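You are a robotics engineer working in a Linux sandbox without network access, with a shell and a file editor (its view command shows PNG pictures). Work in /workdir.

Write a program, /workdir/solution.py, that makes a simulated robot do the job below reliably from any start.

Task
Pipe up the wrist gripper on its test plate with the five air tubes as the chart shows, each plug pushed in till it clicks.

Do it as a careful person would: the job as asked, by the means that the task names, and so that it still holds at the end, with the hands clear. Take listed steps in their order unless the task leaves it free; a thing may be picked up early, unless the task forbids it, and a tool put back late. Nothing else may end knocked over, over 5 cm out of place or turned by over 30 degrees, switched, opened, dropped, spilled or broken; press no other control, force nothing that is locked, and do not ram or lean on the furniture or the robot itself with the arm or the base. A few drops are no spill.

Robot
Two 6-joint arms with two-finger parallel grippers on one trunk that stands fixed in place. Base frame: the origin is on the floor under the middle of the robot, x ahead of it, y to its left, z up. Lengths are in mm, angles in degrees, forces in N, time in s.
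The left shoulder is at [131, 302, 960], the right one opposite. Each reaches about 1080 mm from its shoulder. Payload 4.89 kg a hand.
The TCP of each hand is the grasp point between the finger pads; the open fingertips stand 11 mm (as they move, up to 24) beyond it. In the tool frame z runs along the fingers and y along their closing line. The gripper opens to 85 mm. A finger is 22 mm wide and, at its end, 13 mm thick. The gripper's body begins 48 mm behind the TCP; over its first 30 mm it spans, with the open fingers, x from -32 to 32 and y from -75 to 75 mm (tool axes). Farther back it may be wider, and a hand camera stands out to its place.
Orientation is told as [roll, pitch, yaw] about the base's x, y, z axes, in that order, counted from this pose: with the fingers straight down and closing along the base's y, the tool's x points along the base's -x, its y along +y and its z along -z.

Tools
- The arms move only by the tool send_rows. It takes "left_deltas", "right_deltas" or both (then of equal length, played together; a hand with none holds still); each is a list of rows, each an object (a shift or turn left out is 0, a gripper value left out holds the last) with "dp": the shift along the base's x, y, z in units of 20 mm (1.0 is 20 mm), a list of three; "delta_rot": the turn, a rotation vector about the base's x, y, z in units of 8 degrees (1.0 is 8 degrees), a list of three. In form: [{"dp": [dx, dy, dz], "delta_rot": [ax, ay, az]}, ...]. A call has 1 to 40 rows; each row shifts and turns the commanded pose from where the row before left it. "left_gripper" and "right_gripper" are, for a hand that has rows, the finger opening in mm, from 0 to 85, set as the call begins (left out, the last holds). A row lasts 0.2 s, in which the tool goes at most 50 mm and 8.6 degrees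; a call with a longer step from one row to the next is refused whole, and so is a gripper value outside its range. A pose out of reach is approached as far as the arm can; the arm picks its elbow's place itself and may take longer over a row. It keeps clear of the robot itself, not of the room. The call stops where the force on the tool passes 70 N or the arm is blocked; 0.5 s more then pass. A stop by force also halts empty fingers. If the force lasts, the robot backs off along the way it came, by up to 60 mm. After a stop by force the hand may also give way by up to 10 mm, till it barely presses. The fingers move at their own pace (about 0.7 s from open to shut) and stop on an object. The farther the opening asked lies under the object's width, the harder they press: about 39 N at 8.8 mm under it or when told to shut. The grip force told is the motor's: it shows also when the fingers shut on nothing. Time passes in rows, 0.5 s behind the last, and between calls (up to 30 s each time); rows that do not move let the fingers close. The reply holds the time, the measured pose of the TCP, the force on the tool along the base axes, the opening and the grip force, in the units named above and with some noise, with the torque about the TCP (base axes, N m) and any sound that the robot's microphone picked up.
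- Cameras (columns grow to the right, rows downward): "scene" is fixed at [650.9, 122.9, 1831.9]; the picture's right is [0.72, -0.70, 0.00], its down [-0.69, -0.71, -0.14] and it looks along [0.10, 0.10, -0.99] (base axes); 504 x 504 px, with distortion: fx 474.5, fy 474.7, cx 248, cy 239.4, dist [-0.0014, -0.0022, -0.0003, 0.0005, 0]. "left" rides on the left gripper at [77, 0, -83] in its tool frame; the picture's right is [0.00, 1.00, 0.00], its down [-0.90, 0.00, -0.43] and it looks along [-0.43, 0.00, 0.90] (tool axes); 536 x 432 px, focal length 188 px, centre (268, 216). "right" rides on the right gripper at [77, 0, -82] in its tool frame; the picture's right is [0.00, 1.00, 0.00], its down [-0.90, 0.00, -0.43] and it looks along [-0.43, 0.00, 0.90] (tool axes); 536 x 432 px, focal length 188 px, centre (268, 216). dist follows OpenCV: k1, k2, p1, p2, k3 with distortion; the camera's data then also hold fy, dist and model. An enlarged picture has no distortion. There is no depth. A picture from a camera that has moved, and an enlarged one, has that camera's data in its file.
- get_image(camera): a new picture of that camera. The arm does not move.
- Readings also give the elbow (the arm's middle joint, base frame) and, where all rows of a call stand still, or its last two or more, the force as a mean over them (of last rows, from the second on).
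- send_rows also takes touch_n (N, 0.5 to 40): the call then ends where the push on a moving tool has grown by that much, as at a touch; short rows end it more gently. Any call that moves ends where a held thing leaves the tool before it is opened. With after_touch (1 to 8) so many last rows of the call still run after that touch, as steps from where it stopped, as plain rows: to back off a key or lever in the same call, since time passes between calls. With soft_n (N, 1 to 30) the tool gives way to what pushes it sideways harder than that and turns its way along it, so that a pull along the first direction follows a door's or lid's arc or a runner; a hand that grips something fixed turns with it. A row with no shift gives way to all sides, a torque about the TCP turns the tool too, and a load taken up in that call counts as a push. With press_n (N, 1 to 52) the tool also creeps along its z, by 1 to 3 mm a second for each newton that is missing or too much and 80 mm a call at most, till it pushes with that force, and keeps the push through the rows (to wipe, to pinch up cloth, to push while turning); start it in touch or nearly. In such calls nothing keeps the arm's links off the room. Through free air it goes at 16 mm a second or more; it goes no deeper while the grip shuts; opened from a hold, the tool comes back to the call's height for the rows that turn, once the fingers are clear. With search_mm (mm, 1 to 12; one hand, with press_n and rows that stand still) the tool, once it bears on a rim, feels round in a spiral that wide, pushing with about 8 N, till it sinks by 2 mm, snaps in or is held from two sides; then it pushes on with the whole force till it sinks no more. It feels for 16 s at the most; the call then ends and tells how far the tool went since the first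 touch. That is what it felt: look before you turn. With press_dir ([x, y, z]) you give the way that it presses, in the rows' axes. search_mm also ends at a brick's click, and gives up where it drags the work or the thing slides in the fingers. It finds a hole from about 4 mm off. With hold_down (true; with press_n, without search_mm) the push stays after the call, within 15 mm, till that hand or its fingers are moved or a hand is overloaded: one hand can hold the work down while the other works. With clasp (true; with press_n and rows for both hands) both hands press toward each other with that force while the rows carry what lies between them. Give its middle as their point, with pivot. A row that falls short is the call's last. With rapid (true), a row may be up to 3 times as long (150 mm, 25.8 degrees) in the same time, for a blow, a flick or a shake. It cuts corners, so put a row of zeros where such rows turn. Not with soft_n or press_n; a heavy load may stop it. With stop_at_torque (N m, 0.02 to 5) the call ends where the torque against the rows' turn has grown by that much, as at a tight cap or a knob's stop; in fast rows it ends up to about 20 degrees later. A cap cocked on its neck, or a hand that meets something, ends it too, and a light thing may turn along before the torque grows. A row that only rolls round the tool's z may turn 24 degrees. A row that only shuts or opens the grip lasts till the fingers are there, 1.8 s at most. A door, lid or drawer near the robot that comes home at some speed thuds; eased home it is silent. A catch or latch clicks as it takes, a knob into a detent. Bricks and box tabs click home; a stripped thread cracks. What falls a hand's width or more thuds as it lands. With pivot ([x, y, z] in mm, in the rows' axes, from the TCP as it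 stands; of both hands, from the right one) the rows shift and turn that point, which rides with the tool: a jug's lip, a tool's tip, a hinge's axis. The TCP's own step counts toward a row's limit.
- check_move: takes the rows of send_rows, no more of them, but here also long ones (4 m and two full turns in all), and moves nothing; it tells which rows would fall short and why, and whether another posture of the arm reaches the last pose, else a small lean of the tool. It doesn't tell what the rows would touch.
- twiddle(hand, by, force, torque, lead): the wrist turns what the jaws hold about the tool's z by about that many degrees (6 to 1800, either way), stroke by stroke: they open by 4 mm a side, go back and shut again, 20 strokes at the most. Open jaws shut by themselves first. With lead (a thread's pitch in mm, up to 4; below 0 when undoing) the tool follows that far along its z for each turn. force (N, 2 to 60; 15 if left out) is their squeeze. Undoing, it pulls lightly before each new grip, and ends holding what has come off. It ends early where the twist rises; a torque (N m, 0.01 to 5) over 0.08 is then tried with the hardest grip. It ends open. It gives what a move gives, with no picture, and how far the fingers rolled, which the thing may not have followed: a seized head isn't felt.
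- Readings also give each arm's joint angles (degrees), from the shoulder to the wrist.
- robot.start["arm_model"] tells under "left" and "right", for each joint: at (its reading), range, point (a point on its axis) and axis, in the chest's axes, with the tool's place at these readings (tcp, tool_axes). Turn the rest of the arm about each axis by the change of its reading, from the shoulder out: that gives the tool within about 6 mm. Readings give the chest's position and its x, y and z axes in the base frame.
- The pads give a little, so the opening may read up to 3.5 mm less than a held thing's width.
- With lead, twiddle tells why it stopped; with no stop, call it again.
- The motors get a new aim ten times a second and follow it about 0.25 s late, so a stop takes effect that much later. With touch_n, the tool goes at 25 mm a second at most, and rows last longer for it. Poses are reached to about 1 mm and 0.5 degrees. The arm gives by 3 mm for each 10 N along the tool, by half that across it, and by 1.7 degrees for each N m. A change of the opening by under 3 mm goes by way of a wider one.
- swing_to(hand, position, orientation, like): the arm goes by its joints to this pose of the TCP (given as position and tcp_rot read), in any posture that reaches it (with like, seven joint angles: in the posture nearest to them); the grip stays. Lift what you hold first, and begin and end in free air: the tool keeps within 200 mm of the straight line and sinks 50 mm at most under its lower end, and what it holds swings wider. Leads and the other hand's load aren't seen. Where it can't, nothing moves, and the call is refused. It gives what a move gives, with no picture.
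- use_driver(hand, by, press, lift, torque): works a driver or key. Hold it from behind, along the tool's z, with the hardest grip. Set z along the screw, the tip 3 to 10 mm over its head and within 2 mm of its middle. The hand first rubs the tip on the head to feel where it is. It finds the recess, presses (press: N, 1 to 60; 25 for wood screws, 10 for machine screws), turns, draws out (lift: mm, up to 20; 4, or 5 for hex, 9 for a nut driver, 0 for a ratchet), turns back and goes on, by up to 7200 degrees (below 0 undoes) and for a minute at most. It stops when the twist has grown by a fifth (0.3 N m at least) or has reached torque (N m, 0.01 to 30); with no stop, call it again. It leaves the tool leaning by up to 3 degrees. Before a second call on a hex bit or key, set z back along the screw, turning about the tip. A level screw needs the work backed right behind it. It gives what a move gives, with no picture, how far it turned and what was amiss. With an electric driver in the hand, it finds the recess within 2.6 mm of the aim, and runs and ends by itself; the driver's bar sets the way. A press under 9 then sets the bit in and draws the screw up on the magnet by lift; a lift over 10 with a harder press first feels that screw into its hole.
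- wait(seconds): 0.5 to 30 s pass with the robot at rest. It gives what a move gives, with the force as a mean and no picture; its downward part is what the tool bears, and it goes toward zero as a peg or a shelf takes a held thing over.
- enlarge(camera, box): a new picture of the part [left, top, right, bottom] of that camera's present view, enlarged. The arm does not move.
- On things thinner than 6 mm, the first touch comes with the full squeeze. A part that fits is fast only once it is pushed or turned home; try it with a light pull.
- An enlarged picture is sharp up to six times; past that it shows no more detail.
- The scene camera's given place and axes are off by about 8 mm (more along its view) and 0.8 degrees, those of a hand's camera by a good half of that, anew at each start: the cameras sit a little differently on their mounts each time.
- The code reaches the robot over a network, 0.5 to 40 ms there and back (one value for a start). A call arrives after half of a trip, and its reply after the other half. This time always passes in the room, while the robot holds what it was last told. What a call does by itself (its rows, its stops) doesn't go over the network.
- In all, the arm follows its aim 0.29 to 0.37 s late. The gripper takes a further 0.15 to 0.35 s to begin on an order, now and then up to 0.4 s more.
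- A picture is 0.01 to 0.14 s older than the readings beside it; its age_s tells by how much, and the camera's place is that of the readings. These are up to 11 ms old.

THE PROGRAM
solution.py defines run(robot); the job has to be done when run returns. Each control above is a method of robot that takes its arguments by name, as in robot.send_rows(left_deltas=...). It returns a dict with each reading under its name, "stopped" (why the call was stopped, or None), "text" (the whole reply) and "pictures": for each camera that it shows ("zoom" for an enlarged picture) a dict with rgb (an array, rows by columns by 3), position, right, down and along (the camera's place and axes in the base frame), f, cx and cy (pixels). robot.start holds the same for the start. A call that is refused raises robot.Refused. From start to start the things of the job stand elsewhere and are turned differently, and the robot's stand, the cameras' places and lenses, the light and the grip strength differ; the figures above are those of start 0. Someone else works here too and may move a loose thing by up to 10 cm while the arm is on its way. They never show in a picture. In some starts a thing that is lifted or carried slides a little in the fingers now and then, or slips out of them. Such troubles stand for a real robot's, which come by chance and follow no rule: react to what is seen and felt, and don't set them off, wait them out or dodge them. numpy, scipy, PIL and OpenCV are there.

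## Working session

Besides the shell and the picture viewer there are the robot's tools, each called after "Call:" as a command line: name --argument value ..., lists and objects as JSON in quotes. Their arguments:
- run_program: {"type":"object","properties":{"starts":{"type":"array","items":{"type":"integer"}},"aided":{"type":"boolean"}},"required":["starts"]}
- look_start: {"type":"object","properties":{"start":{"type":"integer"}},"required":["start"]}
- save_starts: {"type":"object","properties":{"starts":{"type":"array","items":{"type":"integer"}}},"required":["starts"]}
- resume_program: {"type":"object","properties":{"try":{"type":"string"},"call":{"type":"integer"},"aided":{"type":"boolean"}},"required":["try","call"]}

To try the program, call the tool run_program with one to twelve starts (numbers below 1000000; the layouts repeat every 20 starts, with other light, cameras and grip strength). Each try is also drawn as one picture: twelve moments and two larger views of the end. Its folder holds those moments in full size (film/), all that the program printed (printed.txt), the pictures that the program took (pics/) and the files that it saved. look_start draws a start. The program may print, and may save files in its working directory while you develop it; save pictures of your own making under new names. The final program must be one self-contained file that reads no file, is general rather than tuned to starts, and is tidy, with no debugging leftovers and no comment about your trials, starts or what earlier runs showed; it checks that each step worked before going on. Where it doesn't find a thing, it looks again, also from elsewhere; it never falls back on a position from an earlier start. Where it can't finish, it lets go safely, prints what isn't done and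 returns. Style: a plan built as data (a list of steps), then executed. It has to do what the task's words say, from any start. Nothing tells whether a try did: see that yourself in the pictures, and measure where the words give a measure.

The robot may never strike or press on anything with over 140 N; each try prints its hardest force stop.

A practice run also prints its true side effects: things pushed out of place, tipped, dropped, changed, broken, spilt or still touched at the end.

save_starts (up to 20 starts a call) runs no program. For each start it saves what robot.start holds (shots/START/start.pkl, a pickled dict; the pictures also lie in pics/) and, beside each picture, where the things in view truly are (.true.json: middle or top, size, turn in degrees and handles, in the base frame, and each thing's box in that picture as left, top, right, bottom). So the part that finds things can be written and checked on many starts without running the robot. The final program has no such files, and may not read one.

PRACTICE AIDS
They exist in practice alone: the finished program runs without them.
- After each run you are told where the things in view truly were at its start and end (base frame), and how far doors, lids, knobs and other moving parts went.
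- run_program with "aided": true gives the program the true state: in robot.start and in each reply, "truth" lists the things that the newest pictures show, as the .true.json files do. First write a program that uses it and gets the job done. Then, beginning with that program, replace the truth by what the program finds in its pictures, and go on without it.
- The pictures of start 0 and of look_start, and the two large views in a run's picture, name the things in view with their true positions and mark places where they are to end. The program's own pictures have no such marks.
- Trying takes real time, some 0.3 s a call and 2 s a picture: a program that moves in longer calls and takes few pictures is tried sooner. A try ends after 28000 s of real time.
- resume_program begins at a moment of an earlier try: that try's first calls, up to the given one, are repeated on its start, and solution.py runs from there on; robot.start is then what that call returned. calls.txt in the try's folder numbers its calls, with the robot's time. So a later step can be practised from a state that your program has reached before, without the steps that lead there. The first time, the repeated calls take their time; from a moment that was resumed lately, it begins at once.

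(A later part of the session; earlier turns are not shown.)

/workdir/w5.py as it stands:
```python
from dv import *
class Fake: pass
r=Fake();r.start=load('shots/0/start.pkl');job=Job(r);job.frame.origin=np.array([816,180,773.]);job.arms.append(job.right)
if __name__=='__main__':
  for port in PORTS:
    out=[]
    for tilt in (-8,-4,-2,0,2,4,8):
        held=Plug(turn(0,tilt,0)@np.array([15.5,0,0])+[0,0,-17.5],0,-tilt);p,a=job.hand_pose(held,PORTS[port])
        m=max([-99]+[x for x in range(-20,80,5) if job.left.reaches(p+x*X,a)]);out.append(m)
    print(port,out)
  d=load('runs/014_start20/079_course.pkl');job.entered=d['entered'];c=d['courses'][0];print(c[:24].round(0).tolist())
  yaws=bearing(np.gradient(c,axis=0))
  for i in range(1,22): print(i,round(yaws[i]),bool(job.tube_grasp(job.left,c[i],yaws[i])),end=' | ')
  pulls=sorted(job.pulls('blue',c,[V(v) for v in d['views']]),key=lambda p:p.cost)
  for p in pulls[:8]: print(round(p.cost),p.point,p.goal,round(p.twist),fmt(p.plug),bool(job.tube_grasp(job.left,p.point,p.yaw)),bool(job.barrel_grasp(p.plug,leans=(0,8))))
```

```bash
cd /workdir && sed -n 1,420p src/e_job.py
```

```text
# Camera poses for the surveys: heading, tilt, spin about the line of sight, distance.
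SURVEYS = {
    'left': [(0, 35, 0, 330), (0, 40, 60, 260), (30, 40, 0, 240), (0, 58, 0, 260), (-30, 40, 0, 240),
             (0, 40, -60, 260), (0, 45, 0, 230), (0, 20, 0, 160), (0, 15, 0, 260)],
    'right': [(10, 45, 0, 300), (35, 40, 0, 250), (20, 45, 50, 290), (20, 58, 0, 250), (20, 45, -50, 290)],
}
# Places from which the left camera overlooks the bench; the first two show all of it.
LOOKOUTS = np.array([(-135, 260, 320), (-135, -190, 320), (-110, 380, 360), (-170, -280, 380), (-190, 10, 330)], float)

FINGERTIP, FINGER_HALF_WIDTH = 23.6, 11.0
OPENING, TUBE_OPENING = 21.0, 12.0
LOW, HIGH = 0.8, 4.7  # the fingertips' clearance over a free bench, and over one on which tubes lie
LEANS = (0, 5, 10, 15)  # how far the hand may lean forward against a plug that it takes
LOOK_HEIGHT = 85.0
SHED_HEIGHT = 230.0  # no loop of tube that clings to a finger can follow it so high
STAND_OFF = 8.0
OVERDRIVE = 8.0  # so far beyond a stop the hand is sent, to push on it with some 25 N


def box_points(low, high):
    return grid(*[np.linspace(a, b, int((b - a) / 9) + 2) for a, b in zip(low, high)]).reshape(-1, 3)


def hand_bulk(opening):
    """Points that fill the hand, in tool axes: fingers, knuckles, links, body, connector and camera."""
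    finger, knuckle, link = opening / 2 + np.array([13, 33, 63])
    return np.concatenate([box_points(*box) for box in (
        ((-11, -finger, -13), (11, finger, FINGERTIP)), ((-13, -knuckle, -36), (13, knuckle, -13)),
        ((-14, -link, -95), (14, link, -36)), ((-38, -40, -160), (38, 40, -50)), ((-57, -25, -120), (-35, 25, -85)),
        ((62, -22, -117), (97, 22, -84)))])


HANDS = {opening: hand_bulk(opening) for opening in (OPENING, TUBE_OPENING)}


@dataclass
class Grasp:
    arm: Arm
    position: np.ndarray
    axes: np.ndarray
    lean: float
    slack: float  # how much higher the fingers would still take hold


@dataclass
class Pull:
    """A way to move a tube's loose end: pinch the tube at point, take it to goal and turn it by twist."""
    cost: float
    colour: str
    point: np.ndarray
    yaw: float
    goal: np.ndarray
    twist: float
    plug: Plug  # where its plug should then lie


def count_near(point, others, distance):
    return sum(np.linalg.norm((point - other)[:2]) < distance for other in others)


def other_colours(colour):
    return [other for other in COLOURS if other != colour]


class Job:
    def __init__(self, robot):
        self.robot, self.frame = robot, Frame()
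        self.left, self.right = (Arm(robot, name, self.frame) for name in ('left', 'right'))
        self.arms = [self.left]  # those whose cameras are calibrated
        self.entered = {}  # port: the colour of the plug that sticks in it
        self.clicked = set()
        self.last_seen = {}  # colour: place
        self.pinched = []  # places at which tubes have been pulled
        self.leans = LEANS  # those with which the hand reaches the present step's port
        self.random = np.random.default_rng(0)

    # Getting one's bearings

    def locate_rig(self):
        picture = self.robot.start['pictures']['scene']
        for attempt in range(4):
            places = spot_rig(picture)
            self.frame.origin, yaw = places[min(max(attempt - 1, 0), len(places) - 1)]
            self.frame.axes = turn(0, 0, yaw)
            self.right.park()
            try:
                self.left.mount = np.zeros(6)
                return survey(self.left, SURVEYS['left'], rig_too=True)
            except Trouble as trouble:
                print(f'Looking for the rig again: {trouble}.')
                self.left.park()
                picture = self.robot.get_image(camera='scene')['pictures']['scene']
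        raise Trouble('the rig was not found')

    def calibrate_right(self):
        self.left.park()
        try:
            survey(self.right, SURVEYS['right'], rig_too=False)
            self.arms.append(self.right)
        except Trouble as trouble:
            print(f'Going on with one hand: {trouble}.')
        self.right.park()

    def ports_of(self, colour):
        return [port for port, other in self.entered.items() if other == colour]

    def plugged_boxes(self, colour=None):
        return [(PORTS[port] - (32, 7, 7), PORTS[port] + (0, 7, 7))
                for port in (self.ports_of(colour) if colour else self.entered)]

    def is_clear(self, position, axes, opening=OPENING):
        return not within(position + HANDS[opening] @ axes.T, [*RIG.values(), *BEYOND, *self.plugged_boxes()], 3.0).any()

    # Finding plugs

    def overlook(self, lookout, middle=None):
        axes = attitude(tilt=8)
        self.left.travel(lookout - axes @ Arm.CAMERA_PLACE, axes, rest=1, grip=85)
        return self.left.look(np.array([lookout[0] + 120, lookout[1] if middle is None else middle, BENCH]), 1.5)

    def loose_plugs(self, view, colour):
        fingers = [(view.position + (70, low, -110), view.position + (110, low + 45, -20)) for low in (-80, 35)]
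        screens = [*RIG.values(), *BEYOND, *self.plugged_boxes(colour), *fingers]
        plugs = spot_plugs([view], colour, (0, view.position[1]), (240, 330), [BENCH + RADIUS], screens)
        return [plug for plug in plugs if len(trace_tube(view, colour, plug.at(-31), plug.yaw + 180)) > 4]

    def search(self, colour, tried):
        """Overlooks the bench from one place after another until it sees the loose plugs of a colour.

        What was tried in vain counts for less each time. Gives the likeliest plugs and the view that shows them.
        """
        side, best = self.last_seen.get(colour, self.left.aim[0])[1], (-1,)
        for count, lookout in enumerate([*sorted(LOOKOUTS[:2], key=lambda place: abs(place[1] - side)), *LOOKOUTS[2:]]):
            view = self.overlook(lookout)
            ranks = [(plug.score - 0.2 * count_near(plug.front, tried, 15), plug) for plug in self.loose_plugs(view, colour)]
            ranks = sorted((rank for rank in ranks if rank[0] > 0.5), key=lambda rank: -rank[0])
            plugs = [plug for _, plug in ranks[:2 - len(self.ports_of(colour))]]
            best = max(best, (ranks[0][0] if ranks else 0, plugs, view), key=lambda sighting: sighting[0])
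            if best[0] > (0.5 if count else 0.9):
                self.last_seen[colour] = best[1][0].front
                break
        return best[1:]

    def close_views(self, plug, axes):
        """Two views of a plug from close above it, the second from where the hand goes down."""
        arm, above = self.left, plug.at(HOLD) + (0, 0, LOOK_HEIGHT + 18)
        aside = sorted((above + 100 * side * axes[:, 1] + (0, 0, 25) for side in (1, -1)),
                       key=lambda place: abs(abs(place[1]) - 250))
        aside = [place for place in aside if self.is_clear(place, axes) and arm.reaches(place, axes)]
        arm.travel(aside[0] if aside else above + axes @ (70, 0, -30), axes, rest=1, grip=OPENING)
        first = arm.look(plug.at(HOLD), 2.5)
        arm.move(above, rest=1)
        return [first, arm.look(plug.at(HOLD), 2.5)]

    def measure(self, views, plug, colour):
        """The exact pose of the plug that was spotted, or None if there is none."""
        heights = BENCH + RADIUS + np.arange(0, 43, 6)
        guesses = spot_plugs(views, colour, plug.at(HOLD)[:2], (55, 55), heights, self.plugged_boxes(colour))
        for guess in sorted(guesses, key=lambda guess: np.linalg.norm(guess.front - plug.front)):
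            fitted, match = fit_plug(guess, views, colour)
            sighted = views[-1].onto(fitted.at(HOLD), BENCH + RADIUS)
            if (match > 0.5 and np.linalg.norm(sighted - plug.at(HOLD)) < 45 and abs(fitted.pitch) < 35
                    and 2 < fitted.at(HOLD)[2] - BENCH < 60):
                if fitted.at(HOLD)[2] < BENCH + RADIUS + 1 and abs(fitted.pitch) < 5:
                    return Plug(sighted - HOLD * heading(fitted.yaw), fitted.yaw)
                return fitted
        return None

    # Taking hold

    def barrel_grasp(self, plug, clearance=LOW):
        """The most upright way for the left hand to take a plug by its barrel, or None."""
        for lean in self.leans:
            tilt = np.radians(plug.pitch + lean)
            axes = attitude(plug.yaw, plug.pitch + lean)
            room = max(plug.at(HOLD)[2] - BENCH, RADIUS) - clearance - FINGER_HALF_WIDTH * abs(np.sin(tilt))
            depth = min(room / np.cos(tilt), 6.1)  # how far the fingertips reach past the plug's axis
            position = plug.at(HOLD) + (depth - FINGERTIP) * axes[:, 2]
            if depth > 0.5 and self.is_clear(position, axes) and self.left.reaches(position + LOOK_HEIGHT * Z, axes):
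                return Grasp(self.left, position, axes, lean, depth - 1.3)
        return None

    def tube_grasp(self, arm, point, yaw):
        """A way to pinch a tube, or None."""
        for lean in (0, 7):
            axes = attitude(wrap(yaw, 180), lean)
            height = max(BENCH + 0.5 + 0.12 * lean, point[2] - 12)
            position = np.r_[point[:2], height] - FINGERTIP * axes[:, 2]
            if self.is_clear(position, axes, TUBE_OPENING) and arm.reaches(position + LOOK_HEIGHT * Z, axes):
                return Grasp(arm, position, axes, lean, point[2] - height)
        return None

    def take(self, grasp, opening, widths):
        """Goes down by feel, shuts the fingers, and checks by their gap that they hold the right thing."""
        arm, hover = grasp.arm, grasp.position + 18 * Z
        arm.move(hover + 30 * Z, grasp.axes, grip=opening)
        arm.move(hover, step=15, rest=1)
        arm.settle_at(hover, 1.0)
        arm.nudge(-16.5 * Z, step=5, rest=2, touch_n=8)
        for _ in range(4):
            error = grasp.position - arm.pose[0]
            if arm.force[2] > 4 or abs(error[2]) < 0.4:
                break
            arm.nudge(np.clip(error, -2, 2), rest=2)
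        if arm.pose[0][2] - grasp.position[2] > max(grasp.slack, 0.6):
            raise Trouble('the fingers met something on the way down')
        if arm.force[2] > 4:
            arm.nudge((0.3 * arm.force[2] + 0.4) * Z)
        if not widths[0] < arm.grip(0) < widths[1]:
            raise Trouble(f'the fingers shut to {arm.width} mm')

    @staticmethod
    def let_go(arm, opening=OPENING, height=CLEAR_HEIGHT):
        if arm.width < opening - 2:
            arm.grip(opening)
        if arm.aim[0][2] < height:
            arm.move([*arm.aim[0][:2], height], step=25)

    def pick(self, spotted, colour):
        """Takes a plug by its barrel and gives its pose, or None if a closer look shows no plug there."""
        views = self.close_views(spotted, self.barrel_grasp(spotted).axes)
        plug = self.measure(views, spotted, colour)
        if plug:
            crowded = clutter(views, COLOURS, plug.at(HOLD), plug.yaw, (-12, 13), (10, 28)) > 0.025
            grasp = (crowded and self.barrel_grasp(plug, HIGH)) or self.barrel_grasp(plug)
            if not grasp:
                raise Trouble('the hand does not get at the plug')
            self.take(grasp, OPENING, (11, 15.4))
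        return plug

    # Freeing plugs that can't be taken where they lie

    def free_course(self, colour, plugs, view):
        """The course of a tube from the tip of a loose plug on, as far as it is free to move, or None."""
        ports, length = self.ports_of(colour), int(TUBE_LENGTHS[colour] / PACE)
        legs = [trace_tube(view, colour, plug.at(-31), plug.yaw + 180) for plug in plugs if plug.score > 0.8]
        if ports and not legs:  # the loose end doesn't show, so the tube is followed from its port
            course = trace_tube(view, colour, PORTS[ports[0]] - 40 * X, 180.0)
            legs = [course[-3::-1]] if len(course) > 0.75 * length else []
        if ports or len(legs) == 2:
            legs = [leg[:length // 2 - 1] for leg in legs]
        legs = [np.r_[leg[0] + np.arange(PLUG_POINTS, 0, -1)[:, None] * (leg[0] - leg[2]) / 2, leg] for leg in legs]
        return np.concatenate([leg[::way] for leg, way in zip(legs, (1, -1))]) if legs else None

    def crossing_tubes(self, colour, course, view):
        """The free courses of the loose tubes that touch this one, by colour. Lifting it might take them along."""
        def exposed(colour, course):
            return course[:PLUG_POINTS + 17] if self.ports_of(colour) else course

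        courses = {}
        for other in other_colours(colour):
            if len(self.ports_of(other)) < 2:
                plugs = [plug for plug in self.loose_plugs(view, other) if plug.score > 0.8][:2]
                theirs = self.free_course(other, self.inner_first(plugs), view) if plugs else None
                if theirs is not None and cdist(exposed(colour, course), exposed(other, theirs)).min() < 10:
                    courses[other] = theirs
        return courses

    def pulls(self, colour, course, views, waiting):
        """Draws ways to take a tube to a free place, and rates them. One that is waiting is to stay well aside."""
        def nearness(points, margin):
            return ramp(room(points), margin, 0).mean(-1)

        def sweeping(starts, ends):
            tracks = np.linspace(starts, ends, 14, axis=1)
            return np.linalg.norm(ends - starts, axis=-1) * (
                3 * nearness(tracks, 16) + 2 * within(tracks, obstacles, 8).mean(-1))

        yaws, room = bearing(np.gradient(course, axis=0)), room_map(views[0], other_colours(colour))
        anchors, obstacles = [PORTS[port] - 30 * X for port in self.ports_of(colour)], [RIG['plate'], *self.plugged_boxes()]
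        crowding = np.full(len(course), np.inf)
        for i in range(PLUG_POINTS + 1, len(course) - (1 if anchors else PLUG_POINTS + 1), 2):
            if any(self.tube_grasp(arm, course[i], yaws[i]) for arm in self.arms):
                crowding[i] = (1500 * clutter(views, COLOURS, course[i], yaws[i], (-14, 15), (6, 21))
                               + 150 * count_near(course[i], self.pinched, 20))
        indices = self.random.integers(len(course), size=20000)
        ways, distances, twists = self.random.uniform((-180, 30, -50), (180, 220, 50), (len(indices), 3)).T
        goals = course[indices] + distances[:, None] * heading(ways)
        pushed = (heading(ways) @ course.T).max(1) - (heading(ways) * course[indices]).sum(1)
        costs = crowding[indices] + sweeping(course[indices], goals) + 0.8 * np.maximum(pushed - 50, 0)
        costs[~within(goals, [WORK_AREA])] = np.inf
        for anchor in anchors:
            leash = 0.9 * (TUBE_LENGTHS[colour] - PACE * (indices - PLUG_POINTS))
            costs[np.linalg.norm(goals - anchor, axis=1) > leash] = np.inf
        chosen = np.argsort(costs + self.random.uniform(0, 150, len(costs)))[:min(900, np.isfinite(costs).sum())]
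        if not len(chosen):
            return []
        indices, goals, twists = indices[chosen], goals[chosen], twists[chosen]
        after = after_pulls(course, anchors, indices, goals - course[indices], twists)
        barrel, before = after[:, 1], np.broadcast_to(course[[2, -2]], (len(after), 2, 3))
        costs = (costs[chosen] + 0.1 * distances[chosen] + 0.3 * np.abs(twists) + sweeping(before[:, 0], barrel)
                 + 600 * nearness(after, 30) + 250 * nearness(after[:, :4], 45)
                 + 30 * within(after, obstacles + BEYOND, 8).sum(-1) + 120 * within(barrel, obstacles, 45)
                 + 2 * np.maximum(-270 - after[..., 0].min(-1), 0) + 0.3 * np.abs(barrel[:, 0] + 20)
                 + 300 * waiting * ramp(np.abs(after[..., 1]), 260, 160).mean(-1))
        if not anchors:  # the two legs have to stay apart
            gaps = np.linalg.norm(after[:, :6, None] - after[:, None, -7:], axis=-1)
            costs += (sweeping(before[:, 1], after[:, -1]) + 8 * np.maximum(42 - gaps[:, 1].min(-1), 0)
                      + 10 * np.maximum(15 - gaps.min((1, 2)), 0))
        return [Pull(cost, colour, course[i], yaws[i], goal, twist, Plug(points[0], bearing(points[0] - points[2])))
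                for cost, i, goal, twist, points in zip(costs, indices, goals, twists, after)
                if within(points[0], [HANDY_AREA])]

    def choose_pull(self, pulls, wanted):
        """The best of the pulls that a hand can make, and its grasp."""
        for pull in sorted(pulls, key=lambda pull: pull.cost):
            if pull.colour == wanted and not self.barrel_grasp(pull.plug):
                continue
            grasps = [grasp for arm in self.arms for grasp in [self.tube_grasp(arm, pull.point, pull.yaw)] if grasp]
            for grasp in sorted(grasps, key=lambda grasp: grasp.lean):
                way = [(grasp.position + 15 * Z + share * (pull.goal - pull.point),
                        turn(0, 0, share * pull.twist) @ grasp.axes) for share in (0.25, 0.5, 0.75, 1)]
                if (all(self.is_clear(*pose, TUBE_OPENING) for pose in way)
                        and grasp.arm.reaches(pull.goal + CLEAR_HEIGHT * Z, way[-1][1])):
                    return pull, grasp
        return None, None

    def drag(self, wanted, courses, view):
        """Pinches one of these tubes and pulls it to a free place. Tells whether it found a way."""
        middle = np.concatenate(list(courses.values()))[:, 1].mean()
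        views = [view, self.overlook(view.position - 130 * np.sign(view.position[1]) * Y, middle)]
        pull, grasp = self.choose_pull([pull for colour, course in courses.items() for pull in self.pulls(
            colour, raise_course(course, views, colour), views, colour != wanted)], wanted)
        if not pull:
            return False
        self.pinched.append(pull.point)
        arm, axes = grasp.arm, turn(0, 0, pull.twist) @ grasp.axes
        if arm is self.right:
            self.left.park()
        try:
            arm.travel(grasp.position + LOOK_HEIGHT * Z, grasp.axes, rest=1, grip=TUBE_OPENING)
            found = fit_tube(arm.look(pull.point, 2.5), pull.colour, pull.point, pull.yaw)
            grasp = found and self.tube_grasp(arm, *found)
            if not grasp:
                raise Trouble('the tube is no longer there')
            self.take(grasp, TUBE_OPENING, (0.8, 5.5))
            arm.nudge(15 * Z)
            start = arm.aim[0]
            if arm.move(np.r_[pull.goal[:2], start[2]], axes, step=15, touch_n=10):
                arm.nudge(-11 * Z, step=10, touch_n=5)
            else:  # the tube has come taut
                arm.nudge(0.3 * (start - arm.aim[0]), step=15)
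            self.last_seen[pull.colour] = pull.plug.front
        finally:
            self.let_go(arm, TUBE_OPENING, SHED_HEIGHT if self.entered else CLEAR_HEIGHT)
            if arm is self.right:
                arm.park()
        return True

    @staticmethod
    def inner_first(plugs):
        """Of a tube's two loose plugs the one next to the rig is to go in first: the other then trails outside."""
        if len(plugs) == 2 and ((plugs[1].front - plugs[0].front) @ plugs[0].axes[:, 1]) * plugs[0].front[1] < 0:
            return plugs[::-1]
        return plugs

    def fetch(self, colour):
        """Ends with a plug of this colour in the left hand, and gives its pose as it was taken."""
        tried = []
        for attempt in range(8):
            plugs, view = self.search(colour, tried)
            plugs = self.inner_first(plugs)
            options = [plug for plug, other in zip(plugs, plugs[::-1]) if self.barrel_grasp(plug)
                       and count_near(plug.front, tried, 15) < 2 and (plug is plugs[0] or attempt > 3)
                       and (plug is other or np.linalg.norm(plug.at(HOLD) - other.at(HOLD)) > 28)]
            course = self.free_course(colour, options or plugs, view)
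            crossing = self.crossing_tubes(colour, course, view) if course is not None and attempt < 3 else {}
            try:
                if course is not None and (crossing or not options) and self.drag(colour, {colour: course, **crossing}, view):
                    tried = []
                elif options:
                    tried.append(options[0].front)
                    plug = self.pick(options[0], colour)
                    if plug:
                        return plug
                elif plugs:
                    tried += [plug.front for plug in plugs]
                else:
                    break
            except Trouble as trouble:
                print(f'Taking the {colour} tube: {trouble}.')
                tried += tried[-1:]
                self.let_go(self.left)
        raise Trouble(f'no {colour} plug could be taken')

    # Plugging in

    def carry(self, position, axes=None, step=25, **options):
        arrived = self.left.move(position, axes, step=step, **options)
        if self.left.width < 10:
            raise Trouble('the plug slipped out of the fingers')
        if not arrived:
            raise Trouble('the hand was stopped on its way')

    @staticmethod
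    def hand_pose(held, tip):
        """The hand's pose that lays a held plug level along the ports, its stem's tip at a point."""
        return tip - turn(0, held.pitch, 0) @ held.at(STEM_LENGTH), attitude(tilt=-held.pitch)

    def cruising_height(self, port):
        """The height at which the hand takes a plug over the tubes that are in, to a port."""
        return max(PORTS[other][2] for other in (port, *self.entered)) + 43

    def bring(self, held, port):
        """Carries a plug to the front of a port. It comes in from the side, so that the other end lags behind."""
        position, axes = self.hand_pose(held, PORTS[port] - STAND_OFF * X)
        here, height = self.left.pose[0], self.cruising_height(port)
        corner = np.array([position[0] - 12, here[1], height])
        self.carry((*here[:2], max(height, here[2] + 45)), step=15)
        if self.left.reaches(corner + 20 * X, axes):
            self.carry(corner, axes)
        self.carry((corner[0], position[1], height), axes)
        self.carry(position + 25 * Z, step=15)
        self.carry(position, step=5, touch_n=12)

    def check_hold(self, held, colour):
        """Measures how the plug sits between the fingers now (hand axes: forward, left, up)."""
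        arm = self.left
        view = arm.look(arm.pose[0] + arm.pose[1] @ DOWN @ held.at(-6), 6)
        view.position, view.axes = arm.camera(np.zeros(3), DOWN)
```

```bash
cd /workdir && sed -n 420,580p src/e_job.py; cat dev1.py; cat lg.sh; cat mk.sh; ls
```

```text
        view.position, view.axes = arm.camera(np.zeros(3), DOWN)
        fitted, match = fit_held(held, view, colour)
        if match < 0.5 or not -24 < fitted.pitch < 14:
            raise Trouble('the plug has slid too far in the fingers')
        shift = (fitted.at(STEM_LENGTH) - held.at(STEM_LENGTH)) * (1, 0, 1)
        sight = unit((held.at(STEM_LENGTH) - view.position) * (1, 0, 1))
        across = shift - (shift @ sight) * sight  # one view tells little about depth
        if np.linalg.norm(across) < 1.2 and np.linalg.norm(shift) < 4 and abs(fitted.pitch - held.pitch) < 3.5:
            return Plug(held.front + across, 0.0, held.pitch)
        return Plug(fitted.front * (1, 0, 1), 0.0, fitted.pitch)

    def enter(self, held, colour, port):
        """Lines the plug up with a port and puts its stem in. Gives the hand's place at which the stem entered."""
        arm, mouth = self.left, PORTS[port]
        for attempt in range(3):
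            for _ in range(3):
                held, before = self.check_hold(held, colour), held
                position, axes = self.hand_pose(held, mouth)
                if not arm.reaches(position + 25 * X, axes):
                    raise Trouble('the plug has turned too far in the fingers')
                if np.linalg.norm(held.at(STEM_LENGTH) - before.at(STEM_LENGTH)) < 3:
                    break
                self.carry(position - STAND_OFF * X, axes, step=5)
            self.carry(position - 4 * X, axes, step=5, rest=1)
            arm.settle_at(position - 4 * X, (1.0, 0.4, 0.4))
            self.carry(arm.aim[0] + 8 * X, step=2, rest=2)
            if attempt and arm.force[0] < -9:
                arm.nudge(-5 * X, step=2)
                arm.nudge(0 * X, rest=4, press_n=4, press_dir=list(self.frame.axes[:, 0]), search_mm=5)
                arm.move(arm.aim[0] + (arm.aim[1] - axes) @ DOWN @ held.at(STEM_LENGTH), axes, rest=2)
            if (arm.pose[0] - position)[0] > 1.5 and arm.force[0] > -9:
                return position
            self.carry(arm.aim[0] + (position[0] - STAND_OFF - arm.aim[0][0]) * X, step=3)
            self.carry(position - STAND_OFF * X, axes)
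        raise Trouble('the stem did not find the bore')

    def push(self, port, depth):
        """Pushes along the port till the hand is sent to depth, listens for the click, and lets go."""
        arm, clicks = self.left, self.left.clicks
        arm.nudge((depth - arm.pose[0][0]) * X, step=2, rest=2)
        arm.nudge((0.15 * arm.force[0] - 0.5) * X, step=3)
        if arm.clicks > clicks:
            self.clicked.add(port)
        self.let_go(arm)

    def lay_down(self, port, side):
        """Lays what the left hand holds on the bench beside the rig."""
        arm, axes = self.left, attitude(50 * side)
        spot, height = np.array([-60, 200 * side, BENCH + FINGERTIP + 3]), self.cruising_height(port)
        arm.move((arm.aim[0][0] - 5, arm.aim[0][1], max(height, arm.aim[0][2])), step=10)
        arm.move((*spot[:2], height), axes, step=25)
        arm.move(spot + 25 * Z, step=25)
        arm.move(spot, step=5, touch_n=5)

    def seat_gaps(self, ports):
        """How far the barrels in these ports stand off their mouths; None for one that doesn't show."""
        middle = np.mean([PORTS[port] for port in ports], 0) - 15 * X
        views = []
        for side in (1, -1):
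            self.left.travel(middle + (-10, 50 * side, 120), DOWN, rest=1, grip=85)
            views.append(self.left.look(middle, 2.5 if len(ports) == 1 else 1.5))
        gaps = {}
        for port in ports:
            fits = [fit_plug(Plug(PORTS[port] - gap * X, 0.0), views, self.entered[port]) for gap in (0, 8)]
            plug, match = max(fits, key=lambda fit: fit[1])
            offset = PORTS[port] - plug.front
            gaps[port] = offset[0] if match > 0.35 and np.linalg.norm(offset[1:]) < 4 else None
        return gaps

    def press_home(self, port):
        """Pushes a plug that sticks in its port home by its tail, with the fingers nearly shut round the tube."""
        arm, gap = self.left, self.seat_gaps([port])[port]
        if gap is None or gap > STEM_LENGTH:
            del self.entered[port]
            raise Trouble('the plug is not in its port')
        home = PORTS[port] + (-29.2 - FINGER_HALF_WIDTH, 0, 17.5)
        start = home - (gap + 4) * X
        arm.travel(start + 30 * Z, DOWN, grip=20)
        arm.move(start, step=5, touch_n=10)
        arm.settle_at(start, 0.7)
        arm.grip(9)
        self.push(port, home[0] + OVERDRIVE)
        if port not in self.clicked:
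            gap = self.seat_gaps([port])[port]
            if gap is None or gap > 1.5:
                raise Trouble('the plug did not click')
            self.clicked.add(port)

    def connect(self, colour, port):
        if port not in self.entered:
            self.leans = [lean for lean in LEANS if self.left.reaches(PORTS[port] + (13, 0, 18), attitude(tilt=lean))]
            plug = self.fetch(colour)
            position, axes = self.left.pose
            forward, _, up = (axes @ DOWN).T @ plug.axes[:, 0]
            held = Plug((axes @ DOWN).T @ (plug.front - position) * (1, 0, 1), 0.0, np.degrees(np.arctan2(up, forward)))
            try:
                self.bring(held, port)
                position = self.enter(held, colour, port)
            except Trouble:
                if self.left.width > 1.5:
                    self.lay_down(port, np.sign(plug.front[1]))
                raise
            self.entered[port] = colour
            self.push(port, position[0] + STEM_LENGTH + OVERDRIVE)
        if port not in self.clicked:
            self.press_home(port)

    def inspect(self):
        """Looks over all plugs, and strikes off those that are no longer home. Tubes may hide one that is."""
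        def is_off(gap):
            return self.left.pops + self.right.pops > 0 if gap is None else gap > 3

        for height in sorted({PORTS[port][2] for port in self.clicked}):
            gaps = self.seat_gaps([port for port in PORTS if port in self.clicked and PORTS[port][2] == height])
            for port, gap in gaps.items():
                if is_off(gap) and is_off(self.seat_gaps([port])[port]):
                    self.clicked.remove(port)

    # The whole job

    def open_steps(self, steps):
        return [(colour, port) for colour, port in steps if port not in self.clicked]

    def execute(self, steps):
        """Does the steps in order; one that fails is tried again after the others."""
        for _ in range(3):
            failed = set()
            for colour, port in self.open_steps(steps):
                try:
                    if colour not in failed:
                        self.connect(colour, port)
                except (Trouble, self.robot.Refused) as trouble:
                    print(f'The {colour} tube to {port}: {trouble}.')
                    failed.add(colour)
                    self.let_go(self.left)

    def finish(self):
        for arm in (self.right, self.left):
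            self.let_go(arm)
            arm.park()


def run(robot):
    job, steps = Job(robot), [step for stage in PLAN for step in stage]
    try:
        job.locate_rig()
        job.calibrate_right()
        for stage in PLAN:
            job.execute(stage)
        job.inspect()
        for _ in range(2):
            if job.open_steps(steps):
                job.execute(steps)
                job.inspect()
    except (Trouble, robot.Refused) as trouble:
        print(f'Stopping: {trouble}.')
    finally:
        job.finish()
    for colour, port in job.open_steps(steps):
        print(f'Not done: the {colour} tube to {port}.')


# ---------------- development wrapper
import pickle, time
np.set_printoptions(precision=1, suppress=True, linewidth=200)
MAXT, MAXBAD, GIVEUP = 1000, 5, True
STATE = {'n': 0, 'truth': [], 't': 0}
_print = print
LOG = open('log.txt', 'w')
def log(*a): _print(*a, file=LOG, flush=True)
class Abort(BaseException): pass
def print(*a):
    _print(f"[{STATE['t']:.0f}s n{STATE['n']}]", *a); log('!!', *a); STATE['bad'] = STATE.get('bad', 0) + 1
def true_plugs(frame, colour, yaw=None):
    out = []
    for t in STATE['truth']:
        if t['name'] == colour + ' tube plug':
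            y = t['yaw'] + 90 - turn_vector(frame.axes)[2]
            if yaw is not None and abs((y - yaw + 180) % 360 - 180) > 90: y += 180
            p = Plug(frame.axes.T @ (np.array(t['centre'], float) - frame.origin), (y + 180) % 360 - 180, t['tilt'] - 90)
            p.front = p.at(8); out.append(p)
    return out
def save(kind, **data):
    STATE['n'] += 1
    def pack(v):
        if isinstance(v, View): return dict(rgb=v.rgb.astype(np.uint8), f=v.f, cx=v.centre[0], cy=v.centre[1], position=v.position, axes=v.axes, bench=v.bench_colour)
        if isinstance(v, Plug): return dict(front=v.front, yaw=v.yaw, pitch=v.pitch)
        if isinstance(v, list): return [pack(x) for x in v]
        return v
    job = STATE['job']
    data['truth'] = {c: pack(true_plugs(job.frame, c)) for c in COLOURS}
    data['entered'] = dict(job.entered)
    pickle.dump({k: pack(v) for k, v in data.items()}, open(f"{STATE['n']:03d}_{kind}.pkl", 'wb'))
    return STATE['n']
def fmt(p): return 'None' if p is None else f'({p.front[0]:.1f},{p.front[1]:.1f},{p.front[2]:.1f}) y{p.yaw:.0f} p{p.pitch:.1f}'
def short(ps): return ' '.join(f'({p.front[0]:.0f},{p.front[1]:.0f},{p.front[2]:.0f},y{p.yaw:.0f}' + (f',s{p.score:.2f})' if p.score else ')') for p in ps)
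class Spy:
    def __init__(s, robot): s.r = robot; s.start = robot.start; s.Refused = robot.Refused; STATE['calls'] = 0
    def __getattr__(s, name):
        def call(**kw):
            rep = getattr(s.r, name)(**kw); STATE['calls'] += 1
            if 'truth' in rep and rep.get('pictures'): STATE['truth'] = rep['truth']
            if 't' in rep: STATE['t'] = rep['t']
            if rep.get('stopped'): log('      STOP', STATE['t'], 'call', STATE['calls'], rep['stopped'][:110])
            for line in rep['text'].split('\n'):
                if 'heard' in line and 'snap' not in line: log('      ', line)
            return rep
        return call
def hook(cls, name):
    def deco(f):
        old = getattr(cls, name); setattr(cls, name, lambda *a, **k: f(old, *a, **k))
    return deco
def ghook(name):
    def deco(f):
        old = globals()[name]; globals()[name] = lambda *a, **k: f(old, *a, **k)
    return deco
@hook(Job, '__init__')
def _(old, s, robot): STATE['job'] = s; old(s, robot)
@hook(Job, 'calibrate_right')
def _(old, s):
    old(s); log('rig', s.frame.origin, turn_vector(s.frame.axes), 'mounts', s.left.mount, s.right.mount, s.left.bench_colour, s.right.bench_colour, 't', STATE['t'])
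    pickle.dump((s.frame.origin, s.frame.axes, s.left.mount, s.right.mount, s.left.bench_colour, s.right.bench_colour), open('calib.pkl', 'wb'))
@hook(Job, 'connect')
def _(old, s, colour, port):
    STATE['colour'] = colour; log(colour, port, 't', STATE['t'], 'call', STATE['calls'])
    try: old(s, colour, port)
    except Trouble as e:
        if 'could be taken' in str(e) and GIVEUP: print(colour, port, e); raise Abort
        raise
@hook(Job, 'loose_plugs')
def _(old, s, view, colour):
    if STATE.get('quiet'): return old(s, view, colour)
    if STATE['t'] > MAXT or STATE.get('bad', 0) > MAXBAD: raise Abort
    est = old(s, view, colour); n = save('over', view=view, colour=colour, ests=est)
    tr = [p for p in true_plugs(s.frame, colour) if all(np.linalg.norm(p.front - PORTS[k]) > 20 for k in s.entered)]
    log('  ', n, 'over', short(est), '| true', short(tr))
    return est
@hook(Job, 'measure')
def _(old, s, views, plug, colour):
    est = old(s, views, plug, colour)
    tr = min(true_plugs(s.frame, colour, (est or plug).yaw), key=lambda p: np.linalg.norm(p.front - plug.front), default=None)
    n = save('close', views=views, colour=colour, plug=plug, est=est, true=tr)
    log('  ', n, 'close', fmt(est), '| true', fmt(tr), 'crowd %.3f' % clutter(views, COLOURS, est.at(HOLD), est.yaw, (-12, 13), (10, 28)) if est else '')
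    return est
@hook(Job, 'take')
def _(old, s, g, *a):
    try: old(s, g, *a)
    finally: log('      take', g.arm.name, 'lean', g.lean, 'at', g.position, 'err', g.arm.pose[0] - g.position, 'w', g.arm.width, 'slack %.1f' % g.slack)
@ghook('raise_course')
def _(old, course, views, colour):
    r = old(course, views, colour); n = save('course', views=views, colour=colour, courses=[r])
    log('  ', n, 'course', colour, len(r), round(r[:, 2].max())); return r
@hook(Job, 'choose_pull')
def _(old, s, *a):
    p, g = old(s, *a)
    log('      pull', len(a[0]), p and f'{p.colour} {g.arm.name} cost {p.cost:.0f} {p.point} -> {p.goal[:2]} twist {p.twist:.0f} plug {short([p.plug])}'); return p, g
@hook(Job, 'crossing_tubes')
def _(old, s, *a):
    STATE['quiet'] = True; r = old(s, *a); STATE['quiet'] = False
    if r: log('      crossing', list(r))
    return r
@ghook('fit_tube')
def _(old, view, colour, point, yaw):
    r = old(view, colour, point, yaw); n = save('tube', view=view, colour=colour, point=point, yaw=yaw); log('  ', n, 'tube', point, round(yaw), r); return r
@ghook('fit_held')
def _(old, held, view, colour):
    est, match = old(held, view, colour)
    job = STATE['job']; position, axes = job.left.pose; up = axes @ DOWN
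    p = min(true_plugs(job.frame, colour), key=lambda p: np.linalg.norm(p.at(-8) - position - 18 * axes[:, 2]), default=None); tr = None
    if p is not None:
        tr = Plug(up.T @ (p.at(-8) - position), 0, p.pitch - np.degrees(np.arcsin(up[2, 0]))); tr.front = tr.at(8)
    n = save('held', view=view, colour=colour, held=held, true=tr, est=est, pose=job.left.pose, tag='', local=True)
    log('  ', n, 'held', fmt(held), '| est', fmt(est), '%.2f' % match, '| true', fmt(tr), 'w', job.left.width)
    return est, match
@hook(Arm, 'move')
def _(old, s, *a, **k):
    before = s.pose[0]; r = old(s, *a, **k)
    if k.get('step') == 2 and k.get('rest') == 2: log('      push by %.1f to' % (s.pose[0] - before)[0], s.pose[0], 'F', s.force, 'clicks', s.clicks)
    if 'search_mm' in k: print('search', s.pose[0], s.force)
    if 'out of reach' in s.reply['text']: print('REACH', s.name, a[0], s.pose[0])
    return r
@hook(Job, 'seat_gaps')
def _(old, s, ports):
    STATE['views'] = []; r = old(s, ports); n = save('seat', views=STATE['views'], colour='', ports=ports)
    log('  ', n, 'gaps', {k: None if v is None else round(float(v), 1) for k, v in r.items()}); return r
@hook(Arm, 'look')
def _(old, s, *a):
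    v = old(s, *a); STATE.setdefault('views', []).append(v); del STATE['views'][:-2]; return v
real_run = run
def run(robot):
    t = time.time()
    try: real_run(Spy(robot))
    except Abort: _print('ABORT')
    _print('clicked', len(STATE['job'].clicked), 'heard', STATE['job'].left.clicks, 'real', round(time.time() - t), 'cpu', round(time.process_time()))
grep -v "push by\|held\| tube \[\| course \|^rig" runs/$1*start$2/log.txt | grep -v "take left lean [05] at.*w 1[34]\|take.* w [23]\.[0-9]" | sed 's/-26.0//g; s/,-26,/,/g; s/stopped in row/row/; s/: the force on the tool changed.*//; s/  */ /g' | cut -c1-${3:-140}
cd /workdir; cat src/[a-e]_*.py > core.py; cat core.py $1 > solution.py; python3 -c "import solution"
cases.pkl
core.py
dev1.py
devp.py
dv.py
ed.py
last3.py
lay.py
lay2.py
lg.sh
lib0.py
lib1.py
mk.sh
mont.py
pics
rod.py
rod2.py
runs
shots
solution.py
src
src_v1
src_v2
start0
t1.py
t2.py
t3.py
t4.py
t5.py
t6.py
t7.py
t8.py
t9.py
top.py
top2.py
trk.py
u1.py
u2.py
u3.py
u4.py
u5.py
u6.py
u7.py
u8.py
u9.py
v
w1.py
w2.py
w3.py
w4.py
w5.py
w6.py
```

```bash
cd /workdir && cat rod.py | head -80; cat w6.py; cat top2.py; ls tries 2>/dev/null | tail -5
```

```text
from w5 import *
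import re
def drawn2(nodes, frictions, index, shifts, twists, steps=8, iters=4):
    count, links = len(shifts), np.diff(nodes); M=len(links)
    lengths, rest = np.abs(links), np.unwrap(np.angle(links))
    reach = (np.arange(len(nodes))[:, None] > np.arange(M)) * 1.0
    reach = (reach - reach[index][:, None]) * lengths          # B,N,M
    bend = np.diff(np.eye(M), axis=0); bend = bend.T @ bend / lengths.mean()
    angles, pinch = np.tile(rest, (count, 1)), nodes[index]
    rows=np.arange(count)
    slide = np.abs(shifts)[:, None] / steps * np.ones(len(nodes))
    for step in range(steps + 2):
        held = step < steps
        J = np.concatenate([reach * 1j * np.exp(1j * angles)[:, None], np.broadcast_to([1, 1j], (count, len(nodes), 2))], -1)
        K = np.zeros((count, M + 2, M + 2)); K[:, :M, :M] = bend
        g = np.zeros((count, M + 2)); g[:, :M] = -(angles - rest) @ bend
        if held:
            for k, v in ((index, np.radians(twists) / steps), (M, shifts.real / steps), (M + 1, shifts.imag / steps)):
                K[rows, k, k] += 1e3; g[rows, k] += 1e3 * v
        for _ in range(iters):
            W = frictions / (slide + 0.1)
            H = K + ((J.conj().transpose(0, 2, 1) * W[:, None]) @ J).real
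            x = np.linalg.solve(H, g[..., None])
            slide = np.abs(J @ x)[..., 0]
        angles = angles + x[:, :M, 0]; pinch = pinch + x[:, M, 0] + 1j * x[:, M + 1, 0]
        slide = slide + 2
    return pinch[:, None] + (reach @ np.exp(1j * angles)[..., None])[..., 0]
def cases():
    out=[]
    for lg in sorted(glob.glob('runs/01[4-9]_*/log.txt')+glob.glob('runs/0[2-9]*/log.txt')):
        L=open(lg).read().split('\n');r=lg[:-8]
        for i,l in enumerate(L):
            m=re.match(r' +pull \d+ (\w+ )?(left|right) cost \S+ \[(.*?)\] -> \[(.*?)\] twist (\S+)',l)
            if not m or 'tube' not in L[i+1] or 'take' not in L[i+2] or ' over' not in L[i+3]+L[i+4]: continue
            if 'STOP' in L[i+3] and 'row 1 ' not in L[i+3] and 'row 2 ' not in L[i+3]: continue
            n=int(L[i+1].split()[0]);t=load(glob.glob(f'{r}/{n:03d}_*')[0]);colour=t['colour']
            d=[x for x in (load(glob.glob(f'{r}/{k:03d}_*')[0]) for k in (n-1,n-2,n-3) if k>0) if 'courses' in x and x['colour']==colour][0];a=load(glob.glob(f'{r}/{n+1:03d}_*')[0])
            job.entered=d['entered'];views=[V(v) for v in d['views']]
            loose=lambda x:[P(p) for p in x['truth'][colour] if all(np.linalg.norm(p['front']-PORTS[k])>20 for k in x['entered'])]
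            plugs=job.loose_plugs(views[0],colour)[:1];c=job.free_course(colour,plugs,views[0])
            if c is None or not loose(a): continue
            c=raise_course(c,views,colour);point=np.array(m[3].split(),float);goal=np.array(m[4].split(),float)
            if np.linalg.norm(c-point,axis=1).min()>10: continue
            out.append(dict(tag=f'{r[5:]}:{n} {colour}',course=c,point=point,goal=goal,twist=float(m[5]),after=[p.at(-8) for p in loose(a)],anchors=[PORTS[k]-30*X for k in job.ports_of(colour)],aview=a['view'],colour=colour))
    return out
def model(c,f,F):
    pts=c['course'][::2]
    if c['anchors']:
        k=int(np.linalg.norm(c['anchors'][0]-pts[-1])/20)+2;pts=np.r_[pts,np.linspace(pts[-1],c['anchors'][0],k)[1:]]
    nodes=pts@(1,1j,0);fr=np.full(len(nodes),f);fr[:3]=F
    if c['anchors']: fr[len(c['course'][::2]):]=0;fr[-2:]=1
    else: fr[-2:]=1.5*F
    i=np.linalg.norm(pts-c['point'],axis=1).argmin();sh=(c['goal']-c['point'][:2])@(1,1j)
    return drawn2(nodes,fr,np.array([i]),np.array([sh]),np.array([c['twist']]))[0]
def err(c,q):
    ends=[q[1]] if c['anchors'] else [q[1],q[-1]];A=[a@(1,1j,0) for a in c['after']]
    return np.mean([min(abs(e-a) for e in ends) for a in A])
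if __name__=='__main__':
    cs=cases();pickle.dump(cs,open('cases.pkl','wb'));print(len(cs))
    for f in (1e-6,3e-6,1e-5,3e-5): print(f,[round(np.mean([min(err(c,model(c,f,F)),60) for c in cs])) for F in (3e-6,1e-5,3e-5,1e-4,3e-4)])
    for c in cs:
        i=np.linalg.norm(c['course']-c['point'],axis=1).argmin();q=drawn(c['course'],i,np.r_[c['goal']-c['point'][:2],0][None],np.array([c['twist']]))[0]@(1,1j,0)
        print(c['tag'],round(err(c,q[1:][::1] if 0 else q[::2])),[round(err(c,model(c,3e-6,F))) for F in (3e-6,1e-5,3e-5,1e-4)])
from w5 import *
import time
ims=[]
for a in sys.argv[1:]:
    r,n=a.split(':');f=glob.glob(f'runs/{r.replace("/","*start")}/{int(n):03d}_*.pkl')[0];d=load(f);job.entered=d['entered'];colour=d['colour'];t=time.time()
    views=[V(v) for v in d.get('views',[d.get('view')]*2)];view=views[0]
    plugs=job.inner_first(job.loose_plugs(view,colour)[:2-len(job.ports_of(colour))]);course=job.free_course(colour,plugs,view)
    cs={colour:course,**job.crossing_tubes(colour,course,view)}
    cs={k:raise_course(c,views,k) if 'views' in d else c for k,c in cs.items()}
    p,g=job.choose_pull([p for k,c in cs.items() for p in job.pulls(k,c,views,k!=colour)],colour)
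    print(a,list(cs),p and (p.colour,g.arm.name,round(p.cost),p.point,p.goal[:2],round(p.twist),fmt(p.plug)),round(time.time()-t,1))
    y=view.position[1];im=topview(view,yr=(y-320,y+320),xr=(-270,230),res=1.6,tag=a);px=lambda p:(int((y+320-p[1])/1.6),int((230-p[0])/1.6))
    if p:
        c=cs[p.colour];i=np.linalg.norm(c-p.point,axis=1).argmin()
        for q in after_pulls(c,[PORTS[k]-30*X for k in job.ports_of(p.colour)],np.array([i]),(p.goal-p.point)[None],np.array([p.twist]))[0]: cv2.circle(im,px(q),1,(255,0,255))
        cv2.arrowedLine(im,px(p.point),px(p.goal),(255,255,255),1)
    ims.append(im)
mont(ims,'v/a.png',4,1,rot=False)
from dv import *
ims=[]
for a in sys.argv[1:]:
    r,ns=a.split(':')
    for n in ns.split(','):
        f=glob.glob(f'runs/{r.replace("/","*start")}/{int(n):03d}_*.pkl')[0];d=load(f);tag=f[5:-4]+' '+d['colour']
        if 'over' in f or 'course' in f:
            v=V(d['view'] if 'over' in f else d['views'][0]);y=v.position[1];im=topview(v,yr=(y-320,y+320),xr=(-270,230),res=1.6,tag=tag)
            px=lambda p:(int((y+320-p[1])/1.6),int((230-p[0])/1.6))
            for p in d.get('ests',[]): cv2.circle(im,px(P(p).front),3,(255,0,255))
            for c in d.get('courses',[]):
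                for q in c: cv2.circle(im,px(v.onto(q,-28)),1,(255,int(np.clip((q[2]+31)*4,0,255)),255))
            ims.append(im)
        else:
            for v in (d.get('views') or [d['view']])[-2:]:
                im=cv2.resize(np.ascontiguousarray(draw(V(v),[P(d.get('est'))])[::-1,::-1]),(400,322),interpolation=cv2.INTER_AREA);cv2.putText(im,tag,(2,12),0,0.4,(255,0,255));ims.append(im)
mont(ims,'v/a.png',4,1,rot=False)
```

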